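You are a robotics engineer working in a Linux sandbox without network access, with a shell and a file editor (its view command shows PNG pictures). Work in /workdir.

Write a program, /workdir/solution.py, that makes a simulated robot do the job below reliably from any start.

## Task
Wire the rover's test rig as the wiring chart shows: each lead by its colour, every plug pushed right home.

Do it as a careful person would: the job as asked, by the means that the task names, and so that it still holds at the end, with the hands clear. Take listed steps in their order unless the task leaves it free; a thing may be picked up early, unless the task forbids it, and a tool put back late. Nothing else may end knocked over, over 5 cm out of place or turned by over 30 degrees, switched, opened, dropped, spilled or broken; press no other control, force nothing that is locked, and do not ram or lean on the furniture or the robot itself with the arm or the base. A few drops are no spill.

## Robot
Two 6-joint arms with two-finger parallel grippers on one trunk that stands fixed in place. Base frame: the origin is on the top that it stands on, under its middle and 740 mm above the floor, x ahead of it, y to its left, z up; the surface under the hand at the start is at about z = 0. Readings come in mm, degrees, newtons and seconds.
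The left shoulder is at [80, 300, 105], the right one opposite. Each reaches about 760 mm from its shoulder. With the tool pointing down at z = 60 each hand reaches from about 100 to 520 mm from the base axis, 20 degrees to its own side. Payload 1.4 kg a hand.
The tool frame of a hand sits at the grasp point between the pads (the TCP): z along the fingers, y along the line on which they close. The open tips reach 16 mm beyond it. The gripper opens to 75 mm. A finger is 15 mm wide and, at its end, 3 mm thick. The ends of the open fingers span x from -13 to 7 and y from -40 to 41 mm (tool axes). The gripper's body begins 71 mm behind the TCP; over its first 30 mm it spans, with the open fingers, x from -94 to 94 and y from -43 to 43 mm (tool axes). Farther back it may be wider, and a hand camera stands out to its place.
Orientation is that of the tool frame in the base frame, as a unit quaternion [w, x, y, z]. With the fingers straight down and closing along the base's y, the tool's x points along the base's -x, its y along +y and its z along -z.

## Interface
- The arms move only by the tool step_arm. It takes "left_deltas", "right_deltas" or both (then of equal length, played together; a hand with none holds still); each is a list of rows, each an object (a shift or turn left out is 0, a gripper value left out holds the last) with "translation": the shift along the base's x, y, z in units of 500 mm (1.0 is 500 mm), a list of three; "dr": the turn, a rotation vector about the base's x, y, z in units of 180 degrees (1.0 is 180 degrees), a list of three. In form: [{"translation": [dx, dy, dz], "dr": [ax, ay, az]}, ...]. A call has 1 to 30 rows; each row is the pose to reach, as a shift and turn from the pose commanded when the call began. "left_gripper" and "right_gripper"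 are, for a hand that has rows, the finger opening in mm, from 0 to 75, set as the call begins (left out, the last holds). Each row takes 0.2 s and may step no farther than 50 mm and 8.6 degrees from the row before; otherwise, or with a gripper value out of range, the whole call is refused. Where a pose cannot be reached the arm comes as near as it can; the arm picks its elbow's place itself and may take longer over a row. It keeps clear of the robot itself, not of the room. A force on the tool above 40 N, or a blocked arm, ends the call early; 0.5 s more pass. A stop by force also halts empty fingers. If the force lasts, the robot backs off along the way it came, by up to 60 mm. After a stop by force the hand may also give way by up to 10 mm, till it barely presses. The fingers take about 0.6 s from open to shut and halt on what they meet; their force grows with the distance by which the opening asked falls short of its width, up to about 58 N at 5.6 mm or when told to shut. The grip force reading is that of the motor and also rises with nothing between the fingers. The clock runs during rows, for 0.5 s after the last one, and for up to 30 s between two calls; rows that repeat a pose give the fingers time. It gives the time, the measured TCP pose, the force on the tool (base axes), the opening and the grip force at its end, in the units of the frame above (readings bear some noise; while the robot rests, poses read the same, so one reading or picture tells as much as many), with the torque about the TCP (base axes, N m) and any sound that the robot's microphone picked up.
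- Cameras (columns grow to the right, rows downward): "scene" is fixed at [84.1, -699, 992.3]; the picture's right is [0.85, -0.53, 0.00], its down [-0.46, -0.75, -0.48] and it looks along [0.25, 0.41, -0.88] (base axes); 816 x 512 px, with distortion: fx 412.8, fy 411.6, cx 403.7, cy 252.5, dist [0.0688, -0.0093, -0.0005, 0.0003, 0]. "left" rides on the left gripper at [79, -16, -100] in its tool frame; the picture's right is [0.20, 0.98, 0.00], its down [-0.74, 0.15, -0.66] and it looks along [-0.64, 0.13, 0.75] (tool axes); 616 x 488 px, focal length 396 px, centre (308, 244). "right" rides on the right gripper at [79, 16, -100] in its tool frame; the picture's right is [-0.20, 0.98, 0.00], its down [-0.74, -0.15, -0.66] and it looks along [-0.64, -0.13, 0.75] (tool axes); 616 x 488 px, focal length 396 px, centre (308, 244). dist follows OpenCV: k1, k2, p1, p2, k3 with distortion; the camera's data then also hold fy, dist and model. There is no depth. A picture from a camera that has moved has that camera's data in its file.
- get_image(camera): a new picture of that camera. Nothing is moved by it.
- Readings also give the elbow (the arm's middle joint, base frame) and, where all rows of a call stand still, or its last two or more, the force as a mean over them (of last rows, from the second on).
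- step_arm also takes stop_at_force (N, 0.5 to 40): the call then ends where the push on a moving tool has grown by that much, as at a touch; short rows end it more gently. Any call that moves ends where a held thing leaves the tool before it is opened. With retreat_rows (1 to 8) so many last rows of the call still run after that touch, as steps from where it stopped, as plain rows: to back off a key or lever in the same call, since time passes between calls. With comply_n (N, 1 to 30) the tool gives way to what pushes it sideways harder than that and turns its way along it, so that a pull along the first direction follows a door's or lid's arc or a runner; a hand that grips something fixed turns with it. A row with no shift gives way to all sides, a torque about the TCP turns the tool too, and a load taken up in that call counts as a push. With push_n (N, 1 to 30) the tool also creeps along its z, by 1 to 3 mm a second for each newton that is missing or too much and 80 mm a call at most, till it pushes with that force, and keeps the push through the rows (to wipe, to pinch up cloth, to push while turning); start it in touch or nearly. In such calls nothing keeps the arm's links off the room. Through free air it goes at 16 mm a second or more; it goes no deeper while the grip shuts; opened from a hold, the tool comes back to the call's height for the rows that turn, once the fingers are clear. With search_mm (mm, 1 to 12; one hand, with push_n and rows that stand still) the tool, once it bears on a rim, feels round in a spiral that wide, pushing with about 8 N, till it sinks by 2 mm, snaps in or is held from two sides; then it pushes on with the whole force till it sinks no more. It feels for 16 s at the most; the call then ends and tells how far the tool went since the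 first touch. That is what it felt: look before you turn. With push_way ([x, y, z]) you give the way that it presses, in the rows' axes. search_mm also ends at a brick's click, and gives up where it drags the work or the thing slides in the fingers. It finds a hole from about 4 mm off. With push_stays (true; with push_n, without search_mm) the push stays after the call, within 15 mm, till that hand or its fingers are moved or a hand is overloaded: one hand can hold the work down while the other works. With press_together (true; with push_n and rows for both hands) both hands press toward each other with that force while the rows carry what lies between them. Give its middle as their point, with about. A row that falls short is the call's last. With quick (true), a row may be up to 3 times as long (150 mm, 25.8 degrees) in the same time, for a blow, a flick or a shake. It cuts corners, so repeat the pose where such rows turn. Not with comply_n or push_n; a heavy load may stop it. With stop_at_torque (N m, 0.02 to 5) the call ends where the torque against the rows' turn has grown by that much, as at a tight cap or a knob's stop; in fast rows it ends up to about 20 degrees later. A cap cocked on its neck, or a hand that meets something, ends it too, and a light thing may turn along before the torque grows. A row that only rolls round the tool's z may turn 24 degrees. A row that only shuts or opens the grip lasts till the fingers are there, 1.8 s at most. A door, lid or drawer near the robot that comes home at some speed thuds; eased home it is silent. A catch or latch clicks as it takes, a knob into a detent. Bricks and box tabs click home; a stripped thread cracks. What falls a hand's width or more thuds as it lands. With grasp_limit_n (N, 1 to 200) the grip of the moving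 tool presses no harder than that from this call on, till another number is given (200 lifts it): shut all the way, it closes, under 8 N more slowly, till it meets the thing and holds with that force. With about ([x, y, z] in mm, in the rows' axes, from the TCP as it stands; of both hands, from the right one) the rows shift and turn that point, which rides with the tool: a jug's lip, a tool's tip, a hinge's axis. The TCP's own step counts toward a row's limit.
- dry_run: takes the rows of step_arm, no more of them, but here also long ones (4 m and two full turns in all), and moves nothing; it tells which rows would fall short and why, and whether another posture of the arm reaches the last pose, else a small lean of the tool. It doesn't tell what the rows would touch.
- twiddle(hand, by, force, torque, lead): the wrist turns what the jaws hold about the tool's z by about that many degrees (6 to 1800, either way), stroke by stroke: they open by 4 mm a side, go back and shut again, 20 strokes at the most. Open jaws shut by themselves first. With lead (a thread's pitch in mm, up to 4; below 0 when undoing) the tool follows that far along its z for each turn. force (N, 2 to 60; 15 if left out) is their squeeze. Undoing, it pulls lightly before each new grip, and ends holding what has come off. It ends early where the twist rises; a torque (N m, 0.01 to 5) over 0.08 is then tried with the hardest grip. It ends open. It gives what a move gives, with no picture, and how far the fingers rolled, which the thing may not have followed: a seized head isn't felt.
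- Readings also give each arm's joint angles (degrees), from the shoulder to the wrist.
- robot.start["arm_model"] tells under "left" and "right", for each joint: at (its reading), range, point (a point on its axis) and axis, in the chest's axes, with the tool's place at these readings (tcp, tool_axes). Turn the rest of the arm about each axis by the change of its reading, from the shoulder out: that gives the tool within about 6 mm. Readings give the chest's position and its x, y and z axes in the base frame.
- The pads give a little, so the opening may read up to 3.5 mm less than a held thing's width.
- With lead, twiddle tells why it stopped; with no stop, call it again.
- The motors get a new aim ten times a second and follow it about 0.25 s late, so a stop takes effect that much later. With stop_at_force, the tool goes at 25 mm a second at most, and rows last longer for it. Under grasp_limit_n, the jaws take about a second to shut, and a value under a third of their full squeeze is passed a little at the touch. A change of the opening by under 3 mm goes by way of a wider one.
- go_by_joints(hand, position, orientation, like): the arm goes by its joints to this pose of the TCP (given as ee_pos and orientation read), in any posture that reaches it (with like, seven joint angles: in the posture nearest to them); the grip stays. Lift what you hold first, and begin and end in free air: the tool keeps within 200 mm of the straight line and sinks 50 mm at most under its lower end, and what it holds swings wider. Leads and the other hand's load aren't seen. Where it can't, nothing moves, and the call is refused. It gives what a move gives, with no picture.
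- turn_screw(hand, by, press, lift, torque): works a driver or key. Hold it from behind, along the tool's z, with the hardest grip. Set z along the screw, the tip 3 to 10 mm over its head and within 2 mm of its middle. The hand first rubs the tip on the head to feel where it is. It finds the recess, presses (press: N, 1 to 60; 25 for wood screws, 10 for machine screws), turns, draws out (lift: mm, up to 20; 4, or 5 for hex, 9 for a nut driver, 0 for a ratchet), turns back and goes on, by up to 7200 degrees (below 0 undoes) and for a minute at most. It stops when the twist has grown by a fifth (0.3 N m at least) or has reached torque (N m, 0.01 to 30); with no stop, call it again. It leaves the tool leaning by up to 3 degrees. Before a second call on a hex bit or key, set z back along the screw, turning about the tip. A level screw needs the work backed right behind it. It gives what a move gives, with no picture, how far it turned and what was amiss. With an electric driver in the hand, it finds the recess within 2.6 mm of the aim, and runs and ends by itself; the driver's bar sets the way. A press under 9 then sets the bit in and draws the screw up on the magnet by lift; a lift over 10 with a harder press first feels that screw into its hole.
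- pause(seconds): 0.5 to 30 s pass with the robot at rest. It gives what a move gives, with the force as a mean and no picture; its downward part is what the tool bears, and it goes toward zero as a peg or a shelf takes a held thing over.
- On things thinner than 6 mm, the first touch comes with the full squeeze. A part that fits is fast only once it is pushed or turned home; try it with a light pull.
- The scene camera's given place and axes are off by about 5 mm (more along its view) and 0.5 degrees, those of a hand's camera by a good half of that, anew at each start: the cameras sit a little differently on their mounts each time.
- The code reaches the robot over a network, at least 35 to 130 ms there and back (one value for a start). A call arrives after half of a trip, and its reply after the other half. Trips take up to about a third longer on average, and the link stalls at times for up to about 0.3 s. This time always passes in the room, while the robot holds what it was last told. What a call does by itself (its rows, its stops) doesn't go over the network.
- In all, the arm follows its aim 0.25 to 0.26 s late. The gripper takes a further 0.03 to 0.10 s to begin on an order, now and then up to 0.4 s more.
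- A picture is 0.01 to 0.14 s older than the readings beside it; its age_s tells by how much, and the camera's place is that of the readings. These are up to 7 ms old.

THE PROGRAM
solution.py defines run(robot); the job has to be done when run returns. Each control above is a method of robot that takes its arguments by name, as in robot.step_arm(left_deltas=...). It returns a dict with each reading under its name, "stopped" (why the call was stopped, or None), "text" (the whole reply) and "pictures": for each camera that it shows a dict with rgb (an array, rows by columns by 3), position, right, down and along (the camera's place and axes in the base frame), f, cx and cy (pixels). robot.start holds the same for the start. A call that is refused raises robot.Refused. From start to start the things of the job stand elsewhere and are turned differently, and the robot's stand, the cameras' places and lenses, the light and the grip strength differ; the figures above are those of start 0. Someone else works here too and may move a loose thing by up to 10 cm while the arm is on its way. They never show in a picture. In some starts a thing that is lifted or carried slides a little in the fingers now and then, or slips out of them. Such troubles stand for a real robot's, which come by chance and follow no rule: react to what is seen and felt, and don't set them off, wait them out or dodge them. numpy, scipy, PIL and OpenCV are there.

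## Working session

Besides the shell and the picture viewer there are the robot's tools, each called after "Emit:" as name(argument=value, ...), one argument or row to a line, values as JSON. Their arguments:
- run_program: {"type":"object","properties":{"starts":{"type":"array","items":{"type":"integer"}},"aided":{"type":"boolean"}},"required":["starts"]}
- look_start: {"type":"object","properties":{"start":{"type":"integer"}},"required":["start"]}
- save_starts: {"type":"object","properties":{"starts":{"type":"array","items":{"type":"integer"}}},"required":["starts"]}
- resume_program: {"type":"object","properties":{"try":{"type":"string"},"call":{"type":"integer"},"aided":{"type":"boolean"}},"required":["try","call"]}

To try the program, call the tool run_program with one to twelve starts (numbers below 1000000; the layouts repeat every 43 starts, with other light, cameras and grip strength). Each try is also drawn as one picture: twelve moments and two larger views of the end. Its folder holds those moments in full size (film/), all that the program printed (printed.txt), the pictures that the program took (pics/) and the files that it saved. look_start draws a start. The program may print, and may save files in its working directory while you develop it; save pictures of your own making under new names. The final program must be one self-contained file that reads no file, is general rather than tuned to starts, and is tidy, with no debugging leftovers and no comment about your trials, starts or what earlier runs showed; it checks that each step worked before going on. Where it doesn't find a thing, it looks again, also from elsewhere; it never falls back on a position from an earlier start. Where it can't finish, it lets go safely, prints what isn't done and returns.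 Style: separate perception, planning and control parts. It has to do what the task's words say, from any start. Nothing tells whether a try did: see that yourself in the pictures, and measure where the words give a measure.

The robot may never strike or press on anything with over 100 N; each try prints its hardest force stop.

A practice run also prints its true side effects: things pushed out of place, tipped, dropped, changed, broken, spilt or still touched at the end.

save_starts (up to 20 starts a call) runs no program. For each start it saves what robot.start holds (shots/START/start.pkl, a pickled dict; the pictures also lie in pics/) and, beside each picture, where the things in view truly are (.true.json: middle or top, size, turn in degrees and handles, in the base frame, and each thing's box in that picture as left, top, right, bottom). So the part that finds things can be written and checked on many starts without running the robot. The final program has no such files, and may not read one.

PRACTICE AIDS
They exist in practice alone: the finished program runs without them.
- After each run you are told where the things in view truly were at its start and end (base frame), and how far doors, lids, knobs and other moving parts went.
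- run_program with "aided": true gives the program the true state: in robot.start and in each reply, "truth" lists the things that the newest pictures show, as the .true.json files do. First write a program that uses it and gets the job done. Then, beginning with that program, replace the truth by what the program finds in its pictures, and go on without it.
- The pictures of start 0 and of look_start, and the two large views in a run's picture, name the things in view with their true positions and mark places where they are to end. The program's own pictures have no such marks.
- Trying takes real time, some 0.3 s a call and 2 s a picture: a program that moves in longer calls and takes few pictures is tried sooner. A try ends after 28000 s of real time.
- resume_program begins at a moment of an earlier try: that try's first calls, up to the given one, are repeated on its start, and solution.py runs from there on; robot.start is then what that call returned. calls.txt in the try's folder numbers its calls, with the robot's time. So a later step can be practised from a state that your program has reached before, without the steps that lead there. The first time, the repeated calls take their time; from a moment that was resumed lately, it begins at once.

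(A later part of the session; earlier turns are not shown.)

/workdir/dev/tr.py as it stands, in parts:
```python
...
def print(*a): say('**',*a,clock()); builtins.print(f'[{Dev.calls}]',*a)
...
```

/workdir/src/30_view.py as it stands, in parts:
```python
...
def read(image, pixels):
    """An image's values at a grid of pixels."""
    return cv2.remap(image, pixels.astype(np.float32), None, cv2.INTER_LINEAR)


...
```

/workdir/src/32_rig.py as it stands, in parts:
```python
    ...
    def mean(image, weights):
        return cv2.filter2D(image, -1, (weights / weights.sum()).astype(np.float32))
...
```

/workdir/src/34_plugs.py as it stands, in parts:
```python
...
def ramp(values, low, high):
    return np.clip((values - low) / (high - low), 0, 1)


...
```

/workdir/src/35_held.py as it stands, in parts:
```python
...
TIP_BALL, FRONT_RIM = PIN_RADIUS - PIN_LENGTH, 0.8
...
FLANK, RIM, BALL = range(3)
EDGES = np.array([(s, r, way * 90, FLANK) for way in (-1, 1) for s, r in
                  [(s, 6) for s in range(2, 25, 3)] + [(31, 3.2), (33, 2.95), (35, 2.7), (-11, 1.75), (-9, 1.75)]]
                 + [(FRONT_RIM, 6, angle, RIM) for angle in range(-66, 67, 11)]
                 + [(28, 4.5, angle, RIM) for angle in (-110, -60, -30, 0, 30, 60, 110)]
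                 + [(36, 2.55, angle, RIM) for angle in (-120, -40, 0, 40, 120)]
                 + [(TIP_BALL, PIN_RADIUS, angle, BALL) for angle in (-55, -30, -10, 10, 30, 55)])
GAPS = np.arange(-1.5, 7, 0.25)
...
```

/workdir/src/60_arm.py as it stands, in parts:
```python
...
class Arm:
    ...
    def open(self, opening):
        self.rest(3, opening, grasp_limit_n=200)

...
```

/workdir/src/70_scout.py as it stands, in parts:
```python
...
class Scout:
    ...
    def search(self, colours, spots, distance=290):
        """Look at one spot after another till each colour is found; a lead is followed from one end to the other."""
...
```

```bash
cd /workdir; cat dev/hooks.py dev/tr.py dev/gd.py dev/lu.py dev/lu2.py dev/au.py dev/rg.py; cat dv.sh mk.sh
```

```text
# ---------------------------------------------------------------- development hooks
import pickle, os, time as _time
np.set_printoptions(precision=1,suppress=True,linewidth=220)
class Dev:
    n=0; rigs=[]; views=[]; truth=[]; link=None; calls=0
def say(*a): print(f'[{Dev.calls}]',*a)
class Spy:
    def __init__(s,r): s._r=r; s.start=r.start; s.Refused=r.Refused
    def __getattr__(s,k):
        f=getattr(s._r,k)
        def g(**a):
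            Dev.calls+=1; r=f(**a)
            if k=='get_image': Dev.truth=r.get('truth') or []; Dev.rigs=Dev.rigs or [t for t in Dev.truth if t['name']=='test rig']
            for l in r.get('text','').splitlines():
                if k!='dry_run' and ('heard' in l or 'reach' in l): say('   !',l[:200])
            if r.get('stopped'): say('   ! stopped',r['stopped'])
            return r
        return g
_look=Arm.look
def look(self):
    v=_look(self); import traceback
    d=dict(rgb=cv2.imencode('.png',v.rgb.astype('u1'))[1],f=v.f,centre=v.centre,side=v.side,joints=v.joints,mount=(v.mount.p,v.mount.R),opening=v.opening,
           tool=(v.tool.p,v.tool.R),state=self.calibration.state.copy(),truth=Dev.truth,who=[f.name for f in traceback.extract_stack()[-5:-1]],call=Dev.calls)
    os.makedirs('views',exist_ok=True); pickle.dump(d,open(f'views/{Dev.calls:04d}.pkl','wb')); return v
Arm.look=look
def true_plugs(col,cal=None):
    out=[]
    for t in Dev.truth:
        if t['name']==col+' jack plug':
            a,b=t['yaw']+90,t['tilt']; out.append((vec(*t['centre']),vec(sin(b)*cos(a),sin(b)*sin(a),cos(b))))
    return out
def trace(cls,*names):
    for n in names:
        def wrap_(f,n=n):
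            def g(self,*a,**k):
                say('>',n,*[short(x) for x in a]); t=_time.process_time()
                try: r=f(self,*a,**k)
                except Setback as e: say('  SETBACK in',n,e); raise
                if r is not None: say('  <',n,short(r),'%.0fs'%(_time.process_time()-t))
                return r
            return g
        setattr(cls,n,wrap_(getattr(cls,n)))
def short(x):
    if isinstance(x,Plug): return f'{x.colour}{x.middle} y{x.yaw:.0f} d{x.dip:.0f} s{x.score:.2f}'
    if isinstance(x,Arm): return x.side
    if isinstance(x,Grasp): return f'G({x.side} t{x.tilt} {"away" if x.pin_away else "toward"})'
    if isinstance(x,Swivel): return f'S({Dev.room.rig.local(x.corner)} y{x.yaw:.0f} a{x.slant:.0f} t{x.last_tilt})'
    if isinstance(x,Pose): return f'P({x.p})'
    if isinstance(x,View): return 'view'
    if isinstance(x,(tuple,list)): return '['+' '.join(short(y) for y in x[:6])+']'
    if isinstance(x,float): return '%.2f'%x
    return str(x)[:60]
def true_rig():
    r=Dev.rig_truth; return Pose(vec(*r['centre'][:2],0)+rot_z(r['yaw'])@[0,-60,0],rot_z(r['yaw']))
def held_true(arm,col,fresh=True):
    "true centre (s=11) and pin direction of the held plug, in my world frame"
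    if fresh: arm.link.robot.get_image(camera=arm.side); Dev.calls-=0
    P=arm.pose; W=Dev.room.rig@true_rig().inverse()
    for t in Dev.truth:
        if t['name']==col+' jack plug' and norm(W.at(vec(*t['centre']))-P.p)<45:
            f=level(heading(np.cross(P.R[:,1],UP))); return W.at(vec(*t['centre'])),t['tilt'],f
def held_truth(arm,col,msg=''):
    r=held_true(arm,col); P=arm.pose
    if r is None: return say('   truth',msg,'not seen; w',arm.opening)
    tilt=angle_of(P.R[:,2]@r[2],-P.R[2,2]); say('   truth',msg,'centre in tool',P.local(r[0]),'slant %.0f (or %.0f)'%(tilt-r[1],tilt+r[1]),'w',arm.opening,arm.squeeze)
def set_world(room,robot):
    T=[t for t in (robot.start.get('truth') or [])+Dev.rigs if t['name']=='test rig']; Dev.room=room
    if T: Dev.rig_truth=T[0]; say('rig error',room.rig.p-true_rig().p,'%.1f'%wrap(heading(room.rig.R[:,0])-T[0]['yaw']))
def after(cls,name,fn):
    f=getattr(cls,name)
    def g(self,*a,**k):
        r=f(self,*a,**k); fn(self,r,*a); return r
    setattr(cls,name,g)
import builtins
_log=None
def say(*a):
    global _log
    _log=_log or open('log.txt','w'); builtins.print(f'[{Dev.calls}]',*a,file=_log,flush=True)
T0=_time.time()
def clock(): return 't%.0f w%.0f c%.0f'%(Dev.job.link.reply['time'],_time.time()-T0,_time.process_time())
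def print(*a): say('**',*a,clock()); builtins.print(f'[{Dev.calls}]',*a)
def hs(h): return 'slant %.1f s %.1f x %.1f y %.1f sc %.2f'%(slant_of(h),grip_spot(h),h.middle[0]+(10.5-h.middle[2])*h.axis[0]/h.axis[2],h.middle[1],h.score)
def rl(p): return Dev.room.rig.local(p).round(0)
_short=short
def short(x):
    if isinstance(x,Layout): return f'L({SOCKET_NAMES[x.socket]} end {rl(x.free_end.middle)[:2]} land {rl(x.landing)[:2]})'
    if isinstance(x,Plug): return f'{x.colour}{x.middle.round(0)} rig{rl(x.middle)[:2]} y{x.yaw:.0f} d{x.dip:.0f} s{x.score:.2f}'
    return _short(x) if not isinstance(x,(tuple,list)) else '['+' '.join(short(y) for y in x[:6])+']'
def true_gaps():
    return ' '.join('%s%.1f'%(t['name'][0],t['centre'][2]-51) for t in Dev.truth if t['name'].endswith('jack plug') and 45<t['centre'][2]<66)
_sw=Handler.swivel
def _swivel(self,arm,slant,layout):
    f=Planner.swivel
    def g(s,*a):
        r=f(s,*a); say('  swivel',short(r)); return r
    Planner.swivel=g
    try: _sw(self,arm,slant,layout)
    finally: Planner.swivel=f
Handler.swivel=_swivel
_press=Arm.press
def press(self,point,way,axes):
    for force,step in _press(self,point,way,axes):
        say('      press',way[2],force,'step %.1f depth %.1f'%(step,TOP-self.pose.at(point)[2]),'w',self.opening,'F',self.link.reply[self.side+'_contact_force'],'turn',turn_of(self.pose.R@axes.T)); yield force,step
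Arm.press=press
after(Insertion,'_aim',lambda s,r,tip,goal,w: setattr(s,'note','aim %s h %.1f lean %.1f'%((s._landing(r,tip,goal[2])-goal)[:2],s._read(tip)[2]-goal[2],s.lean)))
after(Insertion,'_lower',lambda s,r,tip,floor: say('    ',s.note,'lower',r,'%.1f'%(s._read(tip)[2]-floor)) if r else setattr(s,'note',s.note+' lag %.1f'%(s.arm.command-s.arm.joints)[1]))
after(Insertion,'_measure_miss',lambda s,r: say('    ',s.note,'miss',r if r is None else s.scout.room.rig.R.T@r,hs(s.held),len(s.views),'lean %.1f'%s.lean))
after(Insertion,'_push',lambda s,r: say('    PUSH',r,s.colour,SOCKET_NAMES[s.socket],hs(s.held),clock()))
after(Insertion,'_approach',lambda s,r: say('    approach',hs(s.held),'turn %.0f'%wrap(heading(-r[:,0])-heading(s.scout.room.rig.R[:,1]))))
_il=Insertion.look
def il(s):
    first=s.held is None; r=_il(s)
    if first: say('   sits',s.plug_sits_well(),hs(s.held))
    return r
Insertion.look=il
after(Scout,'gap_seen',lambda s,r,arm,k: say('    gap',SOCKET_NAMES[k],s.room.seated[k],r,'true',true_gaps()))
Dev.audit=False
_gaps=Scout.seated_gaps
def gaps(s):
    Dev.audit=True; r=_gaps(s); Dev.audit=False; say('AUDIT',r,'true',true_gaps(),clock()); return r
Scout.seated_gaps=gaps
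after(Arm,'grip_firmly',lambda s,r: None if s.holds_plug else say('   grip',s.opening,s.squeeze,'at',s.pose.at(GRIP_POINT)))
after(Scout,'register',lambda s,r,v: None if r or (v.sample(v.clear,s.room.rig.at(MARKS[None]))>.9).sum()<5 else say('   (not registered)'))
after(Scout,'read_chart',lambda s,r: say('chart',s.room.chart.p,'%.0f'%heading(s.room.chart.R[:,0]),r))
after(Scout,'calibrate',lambda s,r: say('rig',s.room.rig.p,'%.0f'%heading(s.room.rig.R[:,0]),s.worker.side,clock()))
after(Scout,'find_rig_again',lambda s,r: say('rig',s.room.rig.p,'%.0f'%heading(s.room.rig.R[:,0])))
after(Scout,'search',lambda s,r,cols,*a: [say('search',short(s.room.plugs[c])) for c in cols])
trace(Handler,'pick','lay_down','lay_out','unplug','put_down','push_again'); trace(Job,'reseat','rearrange','lay_out_anew'); trace(Insertion,'sweep')
_init=Job.__init__
def _job(self,robot):
    Dev.job=self; _init(self,Spy(robot)); Dev.room=self.room
Job.__init__=_job
def capped(f):
    def g(self,*a):
        if _time.time()>DEADLINE or Dev.setbacks>=MAX_SETBACKS: raise GiveUp('dev cap')
        return f(self,*a)
    return g
Dev.setbacks=0
after(Job,'recover',lambda s,r,*a: setattr(Dev,'setbacks',Dev.setbacks+1))
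Job.first_end=capped(Job.first_end); Job.second_end=capped(Job.second_end)
Insertion.note=''
def lead_truth(col):
    p=[t for t in Dev.truth if t['name']==col+' jack plug' and 50<t['centre'][2]<58]; l=[t for t in Dev.truth if t['name']==col+' patch lead']
    tw=wrap(p[0]['yaw']+p[1]['yaw']-2*heading(np.subtract(p[0]['centre'],p[1]['centre']))) if len(p)==2 else np.nan
    return 'twist %.0f yaws %s z %s'%(tw,[t['yaw'] for t in p],l and (l[0]['centre'][2],l[0]['top_z']))
def heights(): return ' '.join('%s%.0f'%(t['name'][0],t['centre'][2]) for t in Dev.truth if t['name'].endswith('patch lead') and t['centre'][2]>25)
after(Job,'second_end',lambda s,r,c: say('WIRED',c,lead_truth(c),'|',heights()))
after(Scout,'look_under',lambda s,r,k: say('UNDER',SOCKET_NAMES[k],r,'true',true_gaps()))
after(Planner,'stroke',lambda s,r,*a: say('  stroke',a,r and r[1]))
after(Handler,'turn',lambda s,r,arm,col,k,angle: say('TURN',col,angle,lead_truth(col),'|',heights(),clock()))
after(Scout,'_lock_on',lambda s,r,v,n: say('lock',n,r,s.room.rig.p))
Job.reseat=capped(Job.reseat)
from lib import *
from rg import scout_for
W={'yellow':(0,7),'red':(1,5),'white':(2,8),'green':(3,6),'blue':(4,9)}
def feats(view,colour,hole):
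    places = np.array(list(product((-0.5, 0, 0.5), GAPS)))
    middles = hole + np.outer(places[:, 0], view.tool.R[:, 1]) + np.outer(places[:, 1] + GRIP_SPOT, UP)
    pixels, normals = edge_pixels(view, view.tool.local(middles), np.tile(-view.tool.R[2], (len(places), 1)))
    at=lambda image,outward=0.: read(image, pixels + outward * normals)
    others = np.max([colour_map(view, other) for other in COLOURS if other not in (colour, "white")], axis=0)
    own=1 - others if colour == "white" else colour_map(view, colour)
    blend = view.light @ np.float32(BLENDS[colour])
    return np.array([at(own,-2),at(own,2),at(others,2),at(others,-2),np.tanh(2*np.maximum(at(blend,-1)-at(blend,1),0)),np.linalg.norm(at(view.light,-0.8)-at(view.light,0.8),axis=-1),edge_strength([view],pixels,normals,0.8),at(view.clear)],np.float16)
out=[]
for d in sorted(glob.glob('/workdir/runs/04[467]_*'),reverse=True):
    s=None
    for f in sorted(glob.glob(d+'/views/*.pkl')):
        D=pickle.load(open(f,'rb'))
        if not {'seated_gaps','gap_seen','look_under','g','grip_standing'}&set(D['who'][-3:]): continue
        T=[t for t in D['truth'] if t['name'].endswith('jack plug') and 49<t['centre'][2]<57 and t['tilt']<12 or t['name'].endswith('jack plug') and 49<t['centre'][2]<57 and t['tilt']>168]
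        if not any(t['centre'][2]>52.5 for t in T) and not (d[-12:].count('047') and 'seated_gaps' in D['who'] and D['call']%3==0): continue
        if s is None: s=scout_for(d.split('/')[-1]); P=s.calibration.covariance.copy()
        v=loadview(f); s.calibration.state=v.d['state'].copy(); s.calibration.covariance=P.copy()
        if not s._take_marks(v,8,3): continue
        for t in T:
            col=t['name'].split()[0]; k=min(W[col],key=lambda k:norm((s.room.rig.at(SOCKETS[k])-t['centre'])[:2])); hole=s.room.rig.at(SOCKETS[k])
            if norm((hole-t['centre'])[:2])>25 or v.sample(v.clear,(hole+np.outer([0,25],UP))[None]).max()<.5: continue
            out.append((d.split('/')[-1],D['call'],[w for w in D['who'] if w in('seated_gaps','gap_seen','look_under','grip_standing')][-1:],k,col,t['centre'][2]-51,norm(v.camera.p-hole),feats(v,col,hole)))
    print(d,len(out),flush=True); pickle.dump(out,open('/tmp/gd.pkl','wb'))
from lib import *
from rg import scout_for
W={'yellow':(0,7),'red':(1,5),'white':(2,8),'green':(3,6),'blue':(4,9)}
def ring(view,colour,hole):
    pts=hole+np.array([[level(a)*r+UP*1.7 for a in range(0,360,10)] for r in (7.5,9.5,11.5,13.5)])
    e=view.camera.p-pts; t=np.clip(((hole-pts)[...,:2]*e[...,:2]).sum(-1)/(e[...,:2]**2).sum(-1),0,32/e[...,2])
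    vis=(np.linalg.norm((pts+t[...,None]*e-hole)[...,:2],axis=-1)>6.5)*view.sample(view.clear,pts)
    return view.sample(colour_map(view,colour),pts)*vis,vis
ims=[]
for run,call,k in (('46/16',1193,2),('46/16',1363,2),('46/6',1289,1),('46/15',1282,2),('44/13',1843,1),('44/16',1432,4),('44/22',1285,2),('44/6',1600,1),('44/13',1469,8),('44/15',1174,6)):
    d='0'+run.replace('/','_start'); s=scout_for(d); P=s.calibration.covariance.copy()
    fs=[f for f in sorted(glob.glob(f'/workdir/runs/{d}/views/*.pkl')) if int(f[-8:-4])<=call][-5:]
    E={c:[] for c in COLOURS}; row=[]
    for f in fs:
        v=loadview(f); s.calibration.state=v.d['state'].copy(); s.calibration.covariance=P.copy()
        if not s.register(v): continue
        hole=s.room.rig.at(SOCKETS[k])
        for c in COLOURS: E[c].append(ring(v,c,hole))
        q=v.project(hole).astype(int); row.append(cv2.resize(cv2.getRectSubPix(bgr(v,1.3),(90,90),tuple(map(float,q))),(150,150),interpolation=cv2.INTER_CUBIC))
    out={}
    for c in COLOURS:
        m,vis=np.array(E[c]).transpose(1,0,2,3)
        out[c]=round(float(((m.sum(0)/(vis.sum(0)+.5))**2).mean()*100),1)
    print(run,call,SOCKET_NAMES[k],out)
    ims.append(np.hstack(row+[np.zeros((150,150,3),'u1')]*(5-len(row))))
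cv2.imwrite('/workdir/v/m.png',np.hstack([np.vstack(ims[:5]),np.vstack(ims[5:])]))
from lib import *
from rg import scout_for
for run,call,k in (('46/16',1193,2),('46/15',1282,2),('44/16',1432,4),('44/15',1174,6)):
    d='0'+run.replace('/','_start'); s=scout_for(d); P=s.calibration.covariance.copy(); vs=[]
    for f in [f for f in sorted(glob.glob(f'/workdir/runs/{d}/views/*.pkl')) if int(f[-8:-4])<=call][-3:]:
        v=loadview(f); s.calibration.state=v.d['state'].copy(); s.calibration.covariance=P.copy()
        if s.register(v): vs.append(v)
    own={2:'white',4:'blue',6:'green'}[k]
    print(run,lead_at_foot(vs,set(COLOURS)-{own,'white'},s.room.rig.at(SOCKETS[k])),lead_at_foot([],{'red'},ORIGIN),lead_at_foot(vs,set(),ORIGIN))
# au.py run:call:socket:colour[:n] ... : the last n views' crops of a socket, with gap evidence
from lib import *
from rg import scout_for
ims=[]; S={}
for a in sys.argv[1:]:
    run,call,k,col,*n=a.split(':'); call,k,n=int(call),int(k),int(n[0]) if n else 5
    d='0'+run.replace('/','_start'); 
    if d not in S: s=scout_for(d); S[d]=s,s.calibration.covariance.copy()
    s,P=S[d]; row=[]; ev=[]
    for f in [f for f in sorted(glob.glob(f'/workdir/runs/{d}/views/*.pkl')) if int(f[-8:-4])<=call][-n:]:
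        v=loadview(f); s.calibration.state=v.d['state'].copy(); s.calibration.covariance=P.copy()
        if not s.register(v): continue
        hole=s.room.rig.at(SOCKETS[k]); e=gap_evidence(v,col,hole); ev.append(e)
        q=v.project(hole+UP*14); im=cv2.resize(cv2.getRectSubPix(bgr(v,1.6),(80,80),tuple(map(float,q))),(240,240),interpolation=cv2.INTER_CUBIC)
        for p in edge_pixels(v,v.tool.local((hole+UP*GRIP_SPOT)[None]),-v.tool.R[2][None])[0][0][EDGES[:,3]==RIM]: cv2.circle(im,((p-q+40)*3).astype(int),1,(255,0,255),-1)
        cv2.putText(im,'%d g%.2f %.2f'%(v.d['call'],GAPS[e.argmax()],e.max()),(3,12),0,.45,(0,255,255),1); row.append(im)
    print(a,standing_gap(ev)); ims.append(np.hstack(row+[np.zeros((240,240,3),'u1')]*(6-len(row))))
cv2.imwrite('/workdir/v/m.png',np.vstack(ims))
from lib import *
def scout_for(run,upto=30):
    cal=Calibration(); room=Room(cal); s=Scout({},room,Planner(room))
    for f in sorted(glob.glob(f'/workdir/runs/{run}/views/*.pkl'))[:16]:
        v=loadview(f)
        if 'calibrate' in v.d['who'] or '_make_sure_of_rig' in v.d['who']:
            cal.state=v.d['state'].copy()
            if '_make_sure_of_rig' in v.d['who']: s._take_marks(v,35,6)
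            if s.register(v): s.marks.learn(v,room.rig)
    return s
if __name__=='__main__':
    s=scout_for('046_start28'); P=s.calibration.covariance.copy(); ims=[]
    for c in (859,861,863,865,873,875,877,879,902,926):
        v=V(f'46/28:{c}'); s.calibration.state=v.d['state'].copy(); s.calibration.covariance=P.copy(); t=time.time(); r=s.register(v)
        T=[t_ for t_ in v.d['truth'] if t_['name']=='test rig']
        print(c,r,v.d['state'][:3],s.calibration.state[:3],T and (T[0]['centre'],T[0]['yaw']),'%.1fs'%(time.time()-t))
        im=bgr(v)
        for q in v.project(s.room.rig.at(MARKS)): cv2.circle(im,np.clip(q,-99,999).astype(int),4,(0,255,0) if r else (0,0,255),1)
        ims.append(cv2.resize(im,None,fx=.6,fy=.6,interpolation=cv2.INTER_AREA))
    cv2.imwrite('/workdir/v/m.png',np.vstack([np.hstack(ims[:4]),np.hstack(ims[4:8])]))
#!/bin/bash
# dv.sh minutes setbacks : development build that stops after so many minutes from now
cd /workdir; echo "DEADLINE,MAX_SETBACKS=$(( $(date +%s) + $1*60 )),$2" > dev/cap.py; ./mk.sh dev/cap.py dev/tr.py
#!/bin/bash
# mk.sh dev files... : development build; no arguments: the clean program
cd /workdir; if [ $# -gt 0 ]; then cat src/*.py dev/hooks.py "$@" > solution.py; else cat src/*.py > solution.py; fi; python3 -m py_compile solution.py
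```

```bash
cd /workdir; cat src/32_rig.py; python3 - <<'E'
import re,glob,collections
S=collections.defaultdict(lambda:[0,0,0])
for f in sorted(glob.glob('runs/04[467]_*/log.txt')):
    L=open(f).read().splitlines()
    for i,l in enumerate(L):
        m=re.search(r'swivel S\(\[\s*(\S+)\s+(\S+)\s+(\S+)\s*\] y(\S+) a(\S+) t',l)
        if not m: continue
        u,v,z,y,a=map(float,m.groups())
        kind='hub' if z>1 and v<20 else 'box' if z>1 else 'front' if v<-30 else 'side'
        nx=next((k for k in L[i+1:i+12] if 'sits' in k or '**' in k or 'swivel S' in k),'')
        key=(kind,'first' if a<-45 else 'again')
        S[key][0]+=1; S[key][1]+='**' in nx; S[key][2]+='sits False' in nx
for k in sorted(S): print(k,S[k])
E
grep -h '\*\*' runs/047*/log.txt | sed -E 's/^\[[0-9]+\] //; s/ t[0-9]+ w.*//; s/(red|green|blue|yellow|white)/X/; s/(left|right) arm/arm/' | cut -c1-110 | sort | uniq -c | sort -rn; tail -1 /tmp/gd.log
```

```text
# ======================================================================================
# Perception: the rig
# ======================================================================================
# The rig's frame lies on the table under the hub's middle socket: x along the hub from A
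# to E, y from the hub to the devices.

TOP = 39.5
PLATE_TOP = 15.5
PLATE_HALF, PLATE_FRONT, PLATE_BACK = 170, -41, 160
RIG_MIDDLE = vec(0, (PLATE_FRONT + PLATE_BACK) / 2, 0)
HUB_HALF, HUB_FRONT, HUB_BACK = 95, -28, 15
SOCKETS = np.array([[(i - 2) * pitch, row, TOP] for pitch, row in ((36, 0), (66, 82)) for i in range(5)])
HUB = range(5)
SOCKET_NAMES = ("A", "B", "C", "D", "E", "LEFT MOTOR", "RANGE SENSOR", "TILT SENSOR", "LIGHT STRIP", "RIGHT MOTOR")
LABELS = np.array([s + vec(0, -17, 0) for s in SOCKETS[:5]]
                  + [s + vec(half, -17, 0) for s in SOCKETS[5:] for half in (-9, 9)])
MARKS = np.vstack([SOCKETS, LABELS])
RING_RADIUS = 2.55
CELL = 0.5
LABEL_GRID = grid(np.arange(-9, 9.1, CELL), np.arange(-8, 8.1, CELL))


def ring_score(grey):
    """How much each cell of a top view looks like the middle of a socket's bright ring."""
    def mean(image, weights):
        return cv2.filter2D(image, -1, (weights / weights.sum()).astype(np.float32))
    cells = grid(*[np.arange(-7, 7.1, CELL)] * 2)
    radius, angle = np.linalg.norm(cells, axis=2), angle_of(cells[..., 1], cells[..., 0])
    light = np.log(grey + 12)
    contrasts = []
    for middle in range(0, 360, 45):
        sector = np.clip(1 - np.abs(wrap(angle - middle)) / 45, 0, 1)
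        contrasts.append(mean(light, sector * np.exp(-((radius - RING_RADIUS) / 0.5) ** 2))
                         - mean(light, sector * np.exp(-((radius - 4.6) / 0.7) ** 2)))
    around = 1. * ((radius > 4.3) & (radius < 6.5))
    clutter = np.sqrt(np.maximum(mean(light ** 2, around) - mean(light, around) ** 2, 0))
    return np.sort(contrasts, axis=0)[:4].mean(axis=0) - 2 * clutter


def ring_middle(view, rig, spot):
    """A ring's middle in the rig's frame, refined from a spot near it."""
    cells = grid(*[np.arange(-30, 31) * 0.2] * 2)
    radius = np.linalg.norm(cells, axis=2)[8:-8, 8:-8]
    ring = np.exp(-((radius - RING_RADIUS) / 0.55) ** 2) - 0.5 * np.exp(-((radius - 3.8) / 0.55) ** 2)
    light = np.log(view.sample(view.grey, rig.at(spot + cells)) + 12)
    match = cv2.matchTemplate(light, (ring - ring.mean()).astype(np.float32), cv2.TM_CCORR)
    return spot + np.r_[(fine_peak(match, *cv2.minMaxLoc(match)[3]) - 8) * 0.2, 0]


def consensus(candidates, tolerance):
    """The largest set of (mark, spot) candidates that one shift, turn and slight scaling explains."""
    if len(candidates) < 3:
        return []
    index = np.array([mark for mark, _ in candidates])
    model = MARKS[index, 0] + 1j * MARKS[index, 1]
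    seen = np.array([complex(*spot[:2]) for _, spot in candidates])
    a, b = np.nonzero(np.triu(np.abs(model[:, None] - model) > 30))
    factor = (seen[b] - seen[a]) / (model[b] - model[a])
    sound = (np.abs(np.abs(factor) - 1) < 0.15) & (np.abs(np.angle(factor, deg=True)) < 50)
    if not sound.any():
        return []
    miss = np.abs(seen[a[sound], None] + factor[sound, None] * (model - model[a[sound], None]) - seen)
    best = miss[np.argmax(np.clip(1 - (miss / tolerance) ** 2, 0, 1).sum(axis=1))]
    return list({index[i]: candidates[i] for i in np.argsort(-best) if best[i] < tolerance}.values())


class RigMarks:
    """Finds the socket rings, and the printed labels once it has seen them."""

    def __init__(self):
        self.labels = {}

    def learn(self, view, rig):
        """Keep each label's look from the sharpest picture that shows it whole."""
        for i, middle in enumerate(LABELS):
            points = rig.at(middle + LABEL_GRID)
            if view.sample(view.clear, points).min() < 1:
                continue
            area = abs(cv2.contourArea(view.project(points[[0, 0, -1, -1], [0, -1, -1, 0]]).astype(np.float32)))
            if area > self.labels.get(i, (0, None))[0]:
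                self.labels[i] = area, view.sample(view.grey, points)

    def find(self, view, rig, reach):
        """The marks seen within `reach` of where they are expected: their indices and pixels."""
        corner = vec(-165 - reach, -32 - reach, TOP)
        size = int((330 + 2 * reach) / CELL), int((127 + 2 * reach) / CELL)
        grey, clear = (view.top_view(image, Pose(rig.at(corner), rig.R), CELL, size)
                       for image in (view.grey, view.clear))
        rings = [corner + vec(*cell, 0) * CELL for cell in peaks(ring_score(grey) * (clear > 0.99), 8, 20, 0.05)]
        candidates = [(i, spot) for i, socket in enumerate(SOCKETS) for spot in rings if norm(spot - socket) < reach]
        half = np.array(LABEL_GRID.shape[1::-1]) // 2
        for i, (_, label) in self.labels.items():
            middle = np.round((LABELS[i] - corner)[:2] / CELL).astype(int)
            low = middle - half - int(reach / CELL)
            high = middle + half + int(reach / CELL) + 1
            match = cv2.matchTemplate(grey[low[1]:high[1], low[0]:high[0]], label, cv2.TM_CCOEFF_NORMED)
            for col, row in peaks(match, 8, 1 if reach < 20 else 4, 0.8 if reach < 20 else 0.6):
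                spot = corner + np.r_[(fine_peak(match, col, row) + low + half) * CELL, 0]
                if view.sample(view.clear, rig.at(spot + LABEL_GRID)).mean() > 0.97:
                    candidates.append((len(SOCKETS) + i, spot))
        if reach < 20:
            found = consensus(candidates, 2) or [(i, spot) for i, spot in candidates if i >= len(SOCKETS)]
        else:
            found = consensus(candidates, 5)
        spots = [ring_middle(view, rig, spot) if i < len(SOCKETS) else spot for i, spot in found]
        return np.array([i for i, _ in found], int), view.project(rig.at(np.reshape(spots, (-1, 3))))


class Calibration:
    """A Kalman filter over the rig's pose and over what lies between each arm's readings and its tool."""

    OFFSET, SLACK, FOOT_SHIFT, FOOT_TURN, TOOL_SHIFT, TOOL_TURN = (
        slice(0, 6), slice(6, 12), slice(12, 15), slice(15, 18), slice(18, 21), slice(21, 24))
    ARM_SPREAD = np.r_[2, 1.5, 2, 2.5, 2.5, 3, [0.22] * 6, [5] * 3, [0.7] * 3, [2.5] * 3, [0.4] * 3]
    RIG_SPREAD = vec(150, 150, 30)
    ARM = {"left": np.arange(3, 27), "right": np.arange(27, 51)}
    PIXEL_NOISE = 0.3

    def __init__(self):
        self.start_over(Pose(vec(270, 0, 0), rot_z(-90)))

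    def start_over(self, rig):
        """Forget what has been learnt, and guess where the rig is."""
        self.state = np.r_[rig.p[:2], heading(rig.R[:, 0]), np.zeros(48)]
        self.covariance = np.diag(np.r_[self.RIG_SPREAD, self.ARM_SPREAD, self.ARM_SPREAD] ** 2)
        self.last_joints = {side: np.zeros(6) for side in SIDES}

    @property
    def rig(self):
        return self._rig(self.state)

    def tool(self, side, joints, state=None):
        """The tool's true pose at these joint readings."""
        foot, offset, tool = self._errors(side, self.state if state is None else state)
        return foot @ forward(side, joints + offset) @ tool

    def joints(self, side, pose):
        """The joint readings at which the tool truly has this pose, or None."""
        foot, offset, tool = self._errors(side, self.state)
        q = inverse(side, foot.inverse() @ pose @ tool.inverse())
        return None if q is None else q - offset

    def update(self, view, marks, pixels, rig_moved=False):
        """Take in the marks seen in a picture; tell whether they made sense."""
        used = np.r_[0, 1, 2, self.ARM[view.side]]
        state, covariance = self._aged(view, rig_moved)

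        def predict(x):
            camera = self.tool(view.side, view.joints, x) @ view.mount
            return view.project(self._rig(x).at(MARKS[marks]), camera).ravel()

        x, noise = state.copy(), np.full(2 * len(marks), self.PIXEL_NOISE)
        for step in range(5):
            expected = predict(x)
            miss = pixels.ravel() - expected
            if step > 1:
                noise = self.PIXEL_NOISE * np.maximum(1, np.linalg.norm(miss.reshape(-1, 2), axis=1) / 0.6).repeat(2)
            slope = np.zeros((len(miss), len(x)))
            slope[:, used] = np.array([(predict(x + 0.01 * np.eye(len(x))[i]) - expected) / 0.01 for i in used]).T
            gain = covariance @ slope.T @ np.linalg.inv(slope @ covariance @ slope.T + np.diag(noise ** 2))
            x = state + gain @ (miss + slope @ (x - state))
        change = (x - state)[used]
        surprise = change @ np.linalg.solve(covariance[np.ix_(used, used)], change)
        if np.median(np.abs(pixels.ravel() - predict(x))) > 1 or surprise > 150:
            return False
        self.state, self.covariance = x, covariance - gain @ slope @ covariance
        self.last_joints[view.side] = view.joints
        return True

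    def _aged(self, view, rig_moved):
        """The estimate before a picture: the joints' slack is drawn anew as they move, and the rig may creep."""
        slack = self.ARM[view.side][self.SLACK]
        kept = np.ones(len(self.state))
        kept[slack] = 0.9 * np.exp(-np.abs(view.joints - self.last_joints[view.side]) / 2)
        fresh = np.zeros(len(self.state))
        fresh[slack] = (1 - kept[slack] ** 2) * self.ARM_SPREAD[self.SLACK] ** 2
        fresh[:3] = (self.RIG_SPREAD if rig_moved else vec(0.3, 0.3, 0.1)) ** 2
        return self.state * kept, self.covariance * np.outer(kept, kept) + np.diag(fresh)

    @staticmethod
    def _rig(state):
        return Pose(vec(state[0], state[1], 0), rot_z(state[2]))

    def _errors(self, side, state):
        x = state[self.ARM[side]]
        foot = Pose.placing(FOOT[side], FOOT[side] + x[self.FOOT_SHIFT], rot(x[self.FOOT_TURN]))
        return foot, x[self.OFFSET] + x[self.SLACK], Pose(x[self.TOOL_SHIFT], rot(x[self.TOOL_TURN]))


('box', 'again') [1, 0, 0]
('front', 'again') [13, 1, 6]
('front', 'first') [188, 16, 7]
('hub', 'again') [7, 1, 3]
('hub', 'first') [113, 5, 6]
('side', 'again') [7, 0, 6]
('side', 'first') [73, 2, 4]
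     12 ** Trying again: the X plug lies out of reach.
     10 ** Trying again: the X plug slipped out of the fingers.
      8 ** Trying again: the X plug is not where it was seen.
      8 ** Every lead is wiX as the chart shows.
      7 ** Trying again: the fingers did not close on the X plug alone.
      6 ** Trying again: socket LEFT MOTOR is out of reach.
      5 ** Trying again: the X plug sits badly in the fingers.
      3 ** Trying again: the arm was stopped: stopped in row 2 (left hand): the force on the tool passed its limit at 
      2 ** Trying again: the arm was stopped: stopped in row 1 (right hand): the force on the tool passed its limit at
      1 ** Trying again: the arm was stopped: stopped in row 3 (right hand): the force on the tool passed its limit at
      1 ** Trying again: the X plug has left socket TILT SENSOR.
      1 ** Trying again: the X plug has left socket E.
      1 ** Trying again: the X plug has left socket A.
      1 ** Trying again: socket LEFT MOTOR could not be made out.
      1 ** Trying again: socket A could not be made out.
      1 ** Not done, since dev cap. Still to be wiX: yellow.
      1 ** Not done, since dev cap. Still to be wiX: red, yellow, white, blue.
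      1 ** Not done, since dev cap. Still to be wiX: red, blue.
      1 ** Not done, since dev cap. Still to be wiX: none.
/workdir/runs/044_start26 2565
```

```bash
cd /workdir/dev; sleep 20; pkill -f gd.py; sleep 1; cat > gt.py <<'E'
from lib import *
import collections
D=pickle.load(open('/tmp/gd.pkl','rb')); print(len(D))
behind,_,angle,kind=EDGES.T
front,rear=behind==FRONT_RIM,(behind>FRONT_RIM)&(kind==RIM)
G={'front':front,'sh':(behind==28)&(abs(angle)<90),'shb':(behind==28)&(abs(angle)>90),'bt':(behind==36)&(abs(angle)<90),'btb':(behind==36)&(abs(angle)>90),'flank':(kind==FLANK)&(behind>0)&(behind<26),'bflank':(kind==FLANK)&(behind>26)}
def base(F):
    o,o2,t2,t,ol,cr,ed,cl=F.astype('f4'); own=o*(1-t2)
    return dict(outline=own*ol*cl,crease=own*ramp(cr,.05,.35)*cl,plain=ramp(ed,5,40)*cl,ownplain=own*ramp(ed,5,40)*cl,inside=o*cl,outside=o2*cl,tin=t*cl)
def old(F):
    b=base(F); pl=.7*b['plain']
    parts=((b['outline']+pl,front),(b['crease'],rear&(abs(angle)<90)),(b['outline'],rear&(abs(angle)>90)),(b['outline']/2+pl,behind>FRONT_RIM))
    return sum(s[:,e].mean(1) for s,e in parts).reshape(-1,len(GAPS)).max(0)
X=np.array([[b[k][:,g].mean(1) for k in b for g in G.values()] for d in D for b in [base(d[7])]],'f4')
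names=[k+'.'+g for k in base(D[0][7]) for g in G]
O=np.array([old(d[7]) for d in D])
meta=[d[:7] for d in D]
pickle.dump((X,names,O,meta),open('/tmp/gx.pkl','wb'))
t=np.array([m[5] for m in meta]); print(np.histogram(t,np.arange(-2,6.5,.5)))
print(collections.Counter((m[4],m[5]>1.5) for m in meta)); print(collections.Counter(str(m[2]) for m in meta))
E
OMP_NUM_THREADS=1 python3 gt.py
```

```text
3037
(array([   0,    0,    0,    0, 2576,    0,   55,    0,   66,    0,  252,    0,   88,    0,    0,    0]), array([-2. , -1.5, -1. , -0.5,  0. ,  0.5,  1. ,  1.5,  2. ,  2.5,  3. ,  3.5,  4. ,  4.5,  5. ,  5.5,  6. ]))
Counter({('yellow', False): 677, ('green', False): 673, ('white', False): 531, ('red', False): 397, ('blue', False): 353, ('red', True): 142, ('white', True): 120, ('blue', True): 67, ('green', True): 54, ('yellow', True): 23})
Counter({"['seated_gaps']": 1347, "['gap_seen']": 776, "['grip_standing']": 710, '[]': 105, "['look_under']": 99})
```

```bash
cd /workdir/dev; cat > gu.py <<'E'
from lib import *
import collections
from scipy.optimize import minimize
from scipy.special import logsumexp
X,names,O,meta=pickle.load(open('/tmp/gx.pkl','rb'))
t=np.array([m[5] for m in meta]); col=np.array([m[4] for m in meta]); G3=np.tile(GAPS,3)
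ok=np.abs(G3[None]-t[:,None])<=.55
good=O.max(1)>1.2
W=np.where(t>1.5,4,1)*good
groups=collections.defaultdict(list)
for i,m in enumerate(meta):
    w=str(m[2]); groups[(m[0],m[3],m[4],w,m[5],m[1] if w in("['gap_seen']","['grip_standing']",'[]') else m[1]//60)].append(i)
def report(S,thr,tag):
    for who in ('seated_gaps','gap_seen','look_under'):
        R=[]
        for k,ix in groups.items():
            if who not in k[3]: continue
            ix=[i for i in ix if S[i].max()>thr]
            R.append((k[4],GAPS[S[ix].sum(0).argmax()] if ix else np.nan,k))
        a=np.array([r[:2] for r in R]); p=a[:,0]>1.5; n=a[:,0]<.5
        print(tag,who,'pos',p.sum(),'miss<1.4',(a[p,1]<1.4).sum(),'<1.7',(a[p,1]<1.7).sum(),'none',np.isnan(a[p,1]).sum(),'| neg',n.sum(),'>.9',(a[n,1]>.9).sum(),'>=1.4',(a[n,1]>=1.4).sum(),'>=1.7',(a[n,1]>=1.7).sum(),'none',np.isnan(a[n,1]).sum())
        if VERB: print('     ',[(r[2][0],r[2][1],r[2][2][0],r[0],r[1]) for r in R if (r[0]>1.5 and r[1]<1.7) or (r[0]<.5 and r[1]>=1.4)])
def fit(use,lam=.002,mask=None,pos=True):
    x=X[:,use].astype('f8'); w_=W*(1 if mask is None else mask); k=w_>0; x=x[k]; w_=w_[k]/w_.sum(); o=ok[k]
    def f(w):
        s=np.einsum('nfp,f->np',x,w); a=logsumexp(s,1); s2=np.where(o,s,-1e9); b=logsumexp(s2,1)
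        l=np.logaddexp(b-a,np.log(.01)); r=np.exp(b-a-l)
        g=np.einsum('nfp,np->f',x,((w_*r)[:,None]*(np.exp(s-a[:,None])-np.exp(s2-b[:,None]))))
        return -(w_@l)+lam*(w@w)/2,g+lam*w
    r=minimize(f,np.ones(len(use)),jac=True,method='L-BFGS-B'); return r.x,r.fun
def sc(use,w): return np.einsum('nfp,f->np',X[:,use],w).reshape(len(X),3,-1).max(1)
VERB=1
if __name__=='__main__':
    report(O,1.5,'old')
    use=list(range(len(names))); w,l=fit(use); print(l); 
    print(np.array(w).reshape(7,7).round(1)); print(names[:7],names[::7])
    S=sc(use,w); S=np.where((O.max(1)>1.3)[:,None],S+100,-100); report(S,0,'all')
E
OMP_NUM_THREADS=1 python3 gu.py
```

```text
old seated_gaps pos 32 miss<1.4 5 <1.7 6 none 0 | neg 309 >.9 12 >=1.4 5 >=1.7 5 none 4
      [('047_start33', 2, 'w', 0.0, np.float64(6.75)), ('047_start22', 1, 'r', 2.0, np.float64(1.25)), ('047_start15', 2, 'w', 0.0, np.float64(6.75)), ('047_start1', 6, 'g', 3.0, np.float64(1.5)), ('044_start6', 1, 'r', 3.0, np.float64(1.0)), ('044_start6', 8, 'w', 0.0, np.float64(1.75)), ('044_start6', 2, 'w', 0.0, np.float64(6.75)), ('044_start6', 2, 'w', 0.0, np.float64(5.5)), ('044_start22', 1, 'r', 3.0, np.float64(1.25)), ('044_start22', 2, 'w', 3.0, np.float64(1.25)), ('044_start19', 3, 'g', 2.0, np.float64(1.0))]
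old gap_seen pos 124 miss<1.4 13 <1.7 16 none 5 | neg 637 >.9 35 >=1.4 8 >=1.7 4 none 86
      [('047_start22', 6, 'g', 3.0, np.float64(1.25)), ('047_start22', 1, 'r', 2.0, np.float64(0.75)), ('047_start22', 3, 'g', 0.0, np.float64(1.5)), ('047_start22', 1, 'r', 2.0, np.float64(1.5)), ('047_start22', 3, 'g', 0.0, np.float64(2.0)), ('047_start22', 4, 'b', 3.0, np.float64(1.5)), ('047_start19', 6, 'g', 3.0, np.float64(1.25)), ('047_start1', 6, 'g', 3.0, np.float64(0.5)), ('047_start1', 6, 'g', 3.0, np.float64(1.0)), ('046_start6', 2, 'w', 0.0, np.float64(1.5)), ('046_start6', 1, 'r', 3.0, np.float64(1.0)), ('046_start6', 1, 'r', 2.0, np.float64(0.0)), ('046_start22', 7, 'y', 2.0, np.float64(0.75)), ('046_start16', 2, 'w', 2.0, np.float64(1.0)), ('046_start16', 2, 'w', 3.0, np.float64(1.5)), ('044_start6', 0, 'y', 0.0, np.float64(1.5)), ('044_start6', 1, 'r', 3.0, np.float64(1.25)), ('044_start6', 1, 'r', 2.0, np.float64(1.25)), ('044_start6', 1, 'r', 3.0, np.float64(0.5)), ('044_start6', 8, 'w', 0.0, np.float64(6.75)), ('044_start6', 8, 'w', 0.0, np.float64(6.0)), ('044_start6', 8, 'w', 0.0, np.float64(6.75)), ('044_start22', 2, 'w', 3.0, np.float64(1.25)), ('044_start22', 3, 'g', 0.0, np.float64(1.5))]
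old look_under pos 7 miss<1.4 0 <1.7 0 none 0 | neg 45 >.9 1 >=1.4 1 >=1.7 0 none 1
      [('047_start19', 7, 'y', 0.0, np.float64(1.5))]
0.7392763495767878
[[ 0.8  0.1  0.   0.3 -0.   0.3  0.3]
 [ 1.9  1.6  0.2 -0.3  0.1  0.4  0. ]
 [ 3.7  2.5  2.2 -0.6  0.9  0.4  1. ]
 [ 1.5  2.8  0.9 -0.1  0.3  0.4  0.9]
 [ 0.7 -0.4  0.6  0.   0.3  0.3  0.2]
 [-1.2  1.3 -1.1  0.1  0.  -0.2 -0.6]
 [ 0.1  0.1 -0.2  0.   0.4 -0.   0.2]]
['outline.front', 'outline.sh', 'outline.shb', 'outline.bt', 'outline.btb', 'outline.flank', 'outline.bflank'] ['outline.front', 'crease.front', 'plain.front', 'ownplain.front', 'inside.front', 'outside.front', 'tin.front']
all seated_gaps pos 32 miss<1.4 0 <1.7 2 none 0 | neg 309 >.9 5 >=1.4 1 >=1.7 0 none 3
      [('047_start22', 1, 'r', 2.0, np.float64(1.5)), ('044_start6', 0, 'y', 0.0, np.float64(1.5)), ('044_start6', 1, 'r', 3.0, np.float64(1.5))]
all gap_seen pos 124 miss<1.4 5 <1.7 10 none 4 | neg 637 >.9 10 >=1.4 2 >=1.7 2 none 68
      [('047_start22', 6, 'g', 3.0, np.float64(1.5)), ('047_start22', 1, 'r', 2.0, np.float64(1.0)), ('047_start19', 6, 'g', 3.0, np.float64(1.5)), ('047_start19', 6, 'g', 3.0, np.float64(1.5)), ('047_start1', 6, 'g', 3.0, np.float64(1.25)), ('047_start1', 6, 'g', 3.0, np.float64(1.25)), ('046_start6', 1, 'r', 3.0, np.float64(1.5)), ('046_start6', 4, 'b', 0.0, np.float64(2.5)), ('046_start6', 1, 'r', 2.0, np.float64(1.0)), ('046_start16', 2, 'w', 2.0, np.float64(1.0)), ('046_start15', 3, 'g', 0.0, np.float64(3.0)), ('044_start6', 1, 'r', 3.0, np.float64(1.5))]
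all look_under pos 7 miss<1.4 0 <1.7 0 none 0 | neg 45 >.9 1 >=1.4 0 >=1.7 0 none 1
      []
```

```bash
cd /workdir/dev; cat > gv.py <<'E'
import gu; from gu import *
D0=X.copy(); n=lambda k,g:names.index(k+'.'+g)
def build(kinds,groups_):
    return np.stack([sum(D0[:,n(k,g)]*wt for g,wt in gs.items()) for k in kinds for gs in groups_],1)
rest={'bt':5/33,'flank':16/33*1,'bflank':6/33,'btb':2/33}
for tag,kinds,gs in (('A',('plain','ownplain','crease','outline'),({'front':1},{'sh':1},{'shb':1},{'flank':16/27,'bflank':6/27,'bt':3/27,'btb':2/27})),
                ('B',('plain','ownplain','crease','outside'),({'front':1},{'sh':1},{'shb':1},{'flank':16/27,'bflank':6/27,'bt':3/27,'btb':2/27})),
                ('C',('plain','ownplain','crease','outside','outline','inside'),({'front':1},{'sh':1},{'shb':1},{'flank':16/27,'bflank':6/27,'bt':3/27,'btb':2/27})),
                ('D',('plain','ownplain','crease','outside','outline','inside'),({'front':1},{'sh':1},{'shb':1},{'flank':16/22,'bflank':6/22}))):
    gu.X=build(kinds,gs); use=list(range(gu.X.shape[1])); w,l=gu.fit(use,.001); print(tag,l); print(w.reshape(len(kinds),-1).round(1))
    S=gu.sc(use,w); mx=S.max(1); print('max pct',np.percentile(mx[O.max(1)>1.5],[1,5,25,50]).round(1),np.percentile(mx[O.max(1)<1.2],[50,75,95]).round(1))
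    err=np.abs(GAPS[S.argmax(1)]-t)
    print([(lo,int(k.sum()),round(float((err[k]>1.3).mean()),2)) for lo in range(2,22,2) for k in [(mx>=lo)&(mx<lo+2)] if k.any()])
    report(S,np.percentile(mx[O.max(1)>1.5],2),tag)
E
OMP_NUM_THREADS=1 python3 gv.py | sed 's/np.float64//g; s/_start/\//g'
```

```text
A 0.7380080929200158
[[5.3 2.7 2.4 0.8]
 [1.6 3.4 1.4 0.9]
 [2.5 1.6 0.7 0.9]
 [0.8 0.2 0.6 1.7]]
max pct [ 7.3  9.  11.7 13.9] [4.6 5.6 7.4]
[(2, 44, 0.14), (4, 96, 0.1), (6, 104, 0.09), (8, 239, 0.1), (10, 544, 0.07), (12, 631, 0.06), (14, 599, 0.02), (16, 461, 0.03), (18, 224, 0.01), (20, 77, 0.03)]
A seated_gaps pos 32 miss<1.4 2 <1.7 2 none 0 | neg 309 >.9 8 >=1.4 1 >=1.7 1 none 2
      [('047/33', 8, 'w', 0.0, (2.75)), ('047/1', 6, 'g', 3.0, (0.25)), ('044/6', 1, 'r', 3.0, (1.25))]
A gap_seen pos 124 miss<1.4 8 <1.7 10 none 12 | neg 637 >.9 19 >=1.4 4 >=1.7 2 none 93
      [('047/22', 6, 'g', 3.0, (0.25)), ('047/22', 1, 'r', 2.0, (1.0)), ('047/22', 3, 'g', 0.0, (1.5)), ('047/19', 6, 'g', 3.0, (1.5)), ('047/1', 6, 'g', 3.0, (1.25)), ('047/1', 6, 'g', 3.0, (0.5)), ('046/6', 1, 'r', 3.0, (1.25)), ('046/6', 1, 'r', 2.0, (1.0)), ('046/22', 7, 'y', 2.0, (0.5)), ('046/16', 2, 'w', 2.0, (1.0)), ('046/15', 3, 'g', 0.0, (3.0)), ('044/6', 1, 'r', 3.0, (1.5)), ('044/22', 3, 'g', 0.0, (1.5)), ('044/19', 3, 'g', 0.0, (4.75))]
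A look_under pos 7 miss<1.4 0 <1.7 0 none 0 | neg 45 >.9 2 >=1.4 1 >=1.7 1 none 2
      [('047/22', 3, 'g', 0.0, (2.75))]
B 0.7285521565934293
[[ 4.7  2.6  2.4  0.7]
 [ 1.7  3.2  1.4  1. ]
 [ 2.9  1.3  0.7  0.7]
 [-1.2  2.  -1.5 -0.4]]
max pct [ 6.9  8.5 11.  12.9] [3.9 5.2 6.8]
[(2, 64, 0.08), (4, 94, 0.15), (6, 127, 0.09), (8, 336, 0.08), (10, 672, 0.06), (12, 691, 0.04), (14, 585, 0.02), (16, 329, 0.02), (18, 107, 0.01), (20, 22, 0.0)]
B seated_gaps pos 32 miss<1.4 1 <1.7 1 none 0 | neg 309 >.9 7 >=1.4 1 >=1.7 1 none 3
      [('044/6', 0, 'y', 0.0, (1.75)), ('044/6', 1, 'r', 3.0, (1.25))]
B gap_seen pos 124 miss<1.4 6 <1.7 10 none 13 | neg 637 >.9 18 >=1.4 5 >=1.7 2 none 96
      [('047/22', 6, 'g', 3.0, (1.5)), ('047/22', 1, 'r', 2.0, (1.0)), ('047/22', 3, 'g', 0.0, (1.5)), ('047/19', 6, 'g', 3.0, (1.5)), ('047/1', 6, 'g', 3.0, (1.5)), ('047/1', 6, 'g', 3.0, (0.5)), ('046/6', 1, 'r', 3.0, (1.25)), ('046/6', 2, 'w', 0.0, (1.5)), ('046/6', 4, 'b', 0.0, (2.5)), ('046/6', 1, 'r', 2.0, (1.0)), ('046/22', 7, 'y', 2.0, (0.5)), ('046/16', 2, 'w', 2.0, (1.0)), ('046/15', 3, 'g', 0.0, (3.0)), ('044/6', 1, 'r', 3.0, (1.5)), ('044/22', 3, 'g', 0.0, (1.5))]
B look_under pos 7 miss<1.4 0 <1.7 0 none 0 | neg 45 >.9 1 >=1.4 0 >=1.7 0 none 1
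      []
C 0.7228208246923732
[[ 4.8  2.7  2.6  0.7]
 [ 1.5  3.2  1.2  0.8]
 [ 2.1  1.3  0.3  0.3]
 [-1.1  1.9 -1.4 -0.4]
 [ 0.8  0.3 -0.1  1. ]
 [ 0.5 -0.5  1.2  0.9]]
max pct [ 8.1  9.8 12.5 14.4] [4.6 5.8 7.4]
[(2, 43, 0.07), (4, 81, 0.14), (6, 82, 0.13), (8, 167, 0.07), (10, 402, 0.09), (12, 707, 0.05), (14, 669, 0.03), (16, 519, 0.03), (18, 257, 0.02), (20, 88, 0.01)]
C seated_gaps pos 32 miss<1.4 1 <1.7 1 none 0 | neg 309 >.9 4 >=1.4 0 >=1.7 0 none 3
      [('044/6', 1, 'r', 3.0, (1.25))]
C gap_seen pos 124 miss<1.4 6 <1.7 10 none 13 | neg 637 >.9 16 >=1.4 5 >=1.7 2 none 97
      [('047/22', 6, 'g', 3.0, (1.5)), ('047/22', 1, 'r', 2.0, (1.25)), ('047/22', 3, 'g', 0.0, (1.5)), ('047/19', 6, 'g', 3.0, (1.5)), ('047/1', 6, 'g', 3.0, (1.5)), ('047/1', 6, 'g', 3.0, (1.25)), ('046/6', 1, 'r', 3.0, (1.25)), ('046/6', 2, 'w', 0.0, (1.5)), ('046/6', 4, 'b', 0.0, (2.5)), ('046/6', 1, 'r', 2.0, (1.0)), ('046/22', 7, 'y', 2.0, (0.5)), ('046/16', 2, 'w', 2.0, (1.0)), ('046/15', 3, 'g', 0.0, (2.75)), ('044/6', 1, 'r', 3.0, (1.5)), ('044/22', 3, 'g', 0.0, (1.5))]
C look_under pos 7 miss<1.4 0 <1.7 0 none 0 | neg 45 >.9 1 >=1.4 0 >=1.7 0 none 2
      []
D 0.7220464583129165
[[ 4.8  2.7  2.6  0.9]
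 [ 1.5  3.2  1.2  1. ]
 [ 2.1  1.3  0.2  0.7]
 [-1.1  1.9 -1.4 -0.5]
 [ 0.8  0.4 -0.   0.9]
 [ 0.5 -0.5  1.3  0.8]]
max pct [ 8.3 10.  12.9 14.9] [4.7 6.1 7.7]
[(2, 41, 0.1), (4, 70, 0.11), (6, 87, 0.14), (8, 145, 0.06), (10, 316, 0.1), (12, 682, 0.07), (14, 651, 0.04), (16, 538, 0.02), (18, 334, 0.02), (20, 134, 0.01)]
D seated_gaps pos 32 miss<1.4 1 <1.7 1 none 0 | neg 309 >.9 4 >=1.4 0 >=1.7 0 none 3
      [('044/6', 1, 'r', 3.0, (1.25))]
D gap_seen pos 124 miss<1.4 6 <1.7 10 none 14 | neg 637 >.9 16 >=1.4 5 >=1.7 2 none 96
      [('047/22', 6, 'g', 3.0, (1.5)), ('047/22', 1, 'r', 2.0, (1.25)), ('047/22', 3, 'g', 0.0, (1.5)), ('047/19', 6, 'g', 3.0, (1.5)), ('047/1', 6, 'g', 3.0, (1.5)), ('047/1', 6, 'g', 3.0, (1.25)), ('046/6', 1, 'r', 3.0, (1.25)), ('046/6', 2, 'w', 0.0, (1.5)), ('046/6', 4, 'b', 0.0, (2.5)), ('046/6', 1, 'r', 2.0, (1.0)), ('046/22', 7, 'y', 2.0, (0.5)), ('046/16', 2, 'w', 2.0, (1.0)), ('046/15', 3, 'g', 0.0, (2.75)), ('044/6', 1, 'r', 3.0, (1.5)), ('044/22', 3, 'g', 0.0, (1.5))]
D look_under pos 7 miss<1.4 0 <1.7 0 none 0 | neg 45 >.9 1 >=1.4 0 >=1.7 0 none 2
      []
```

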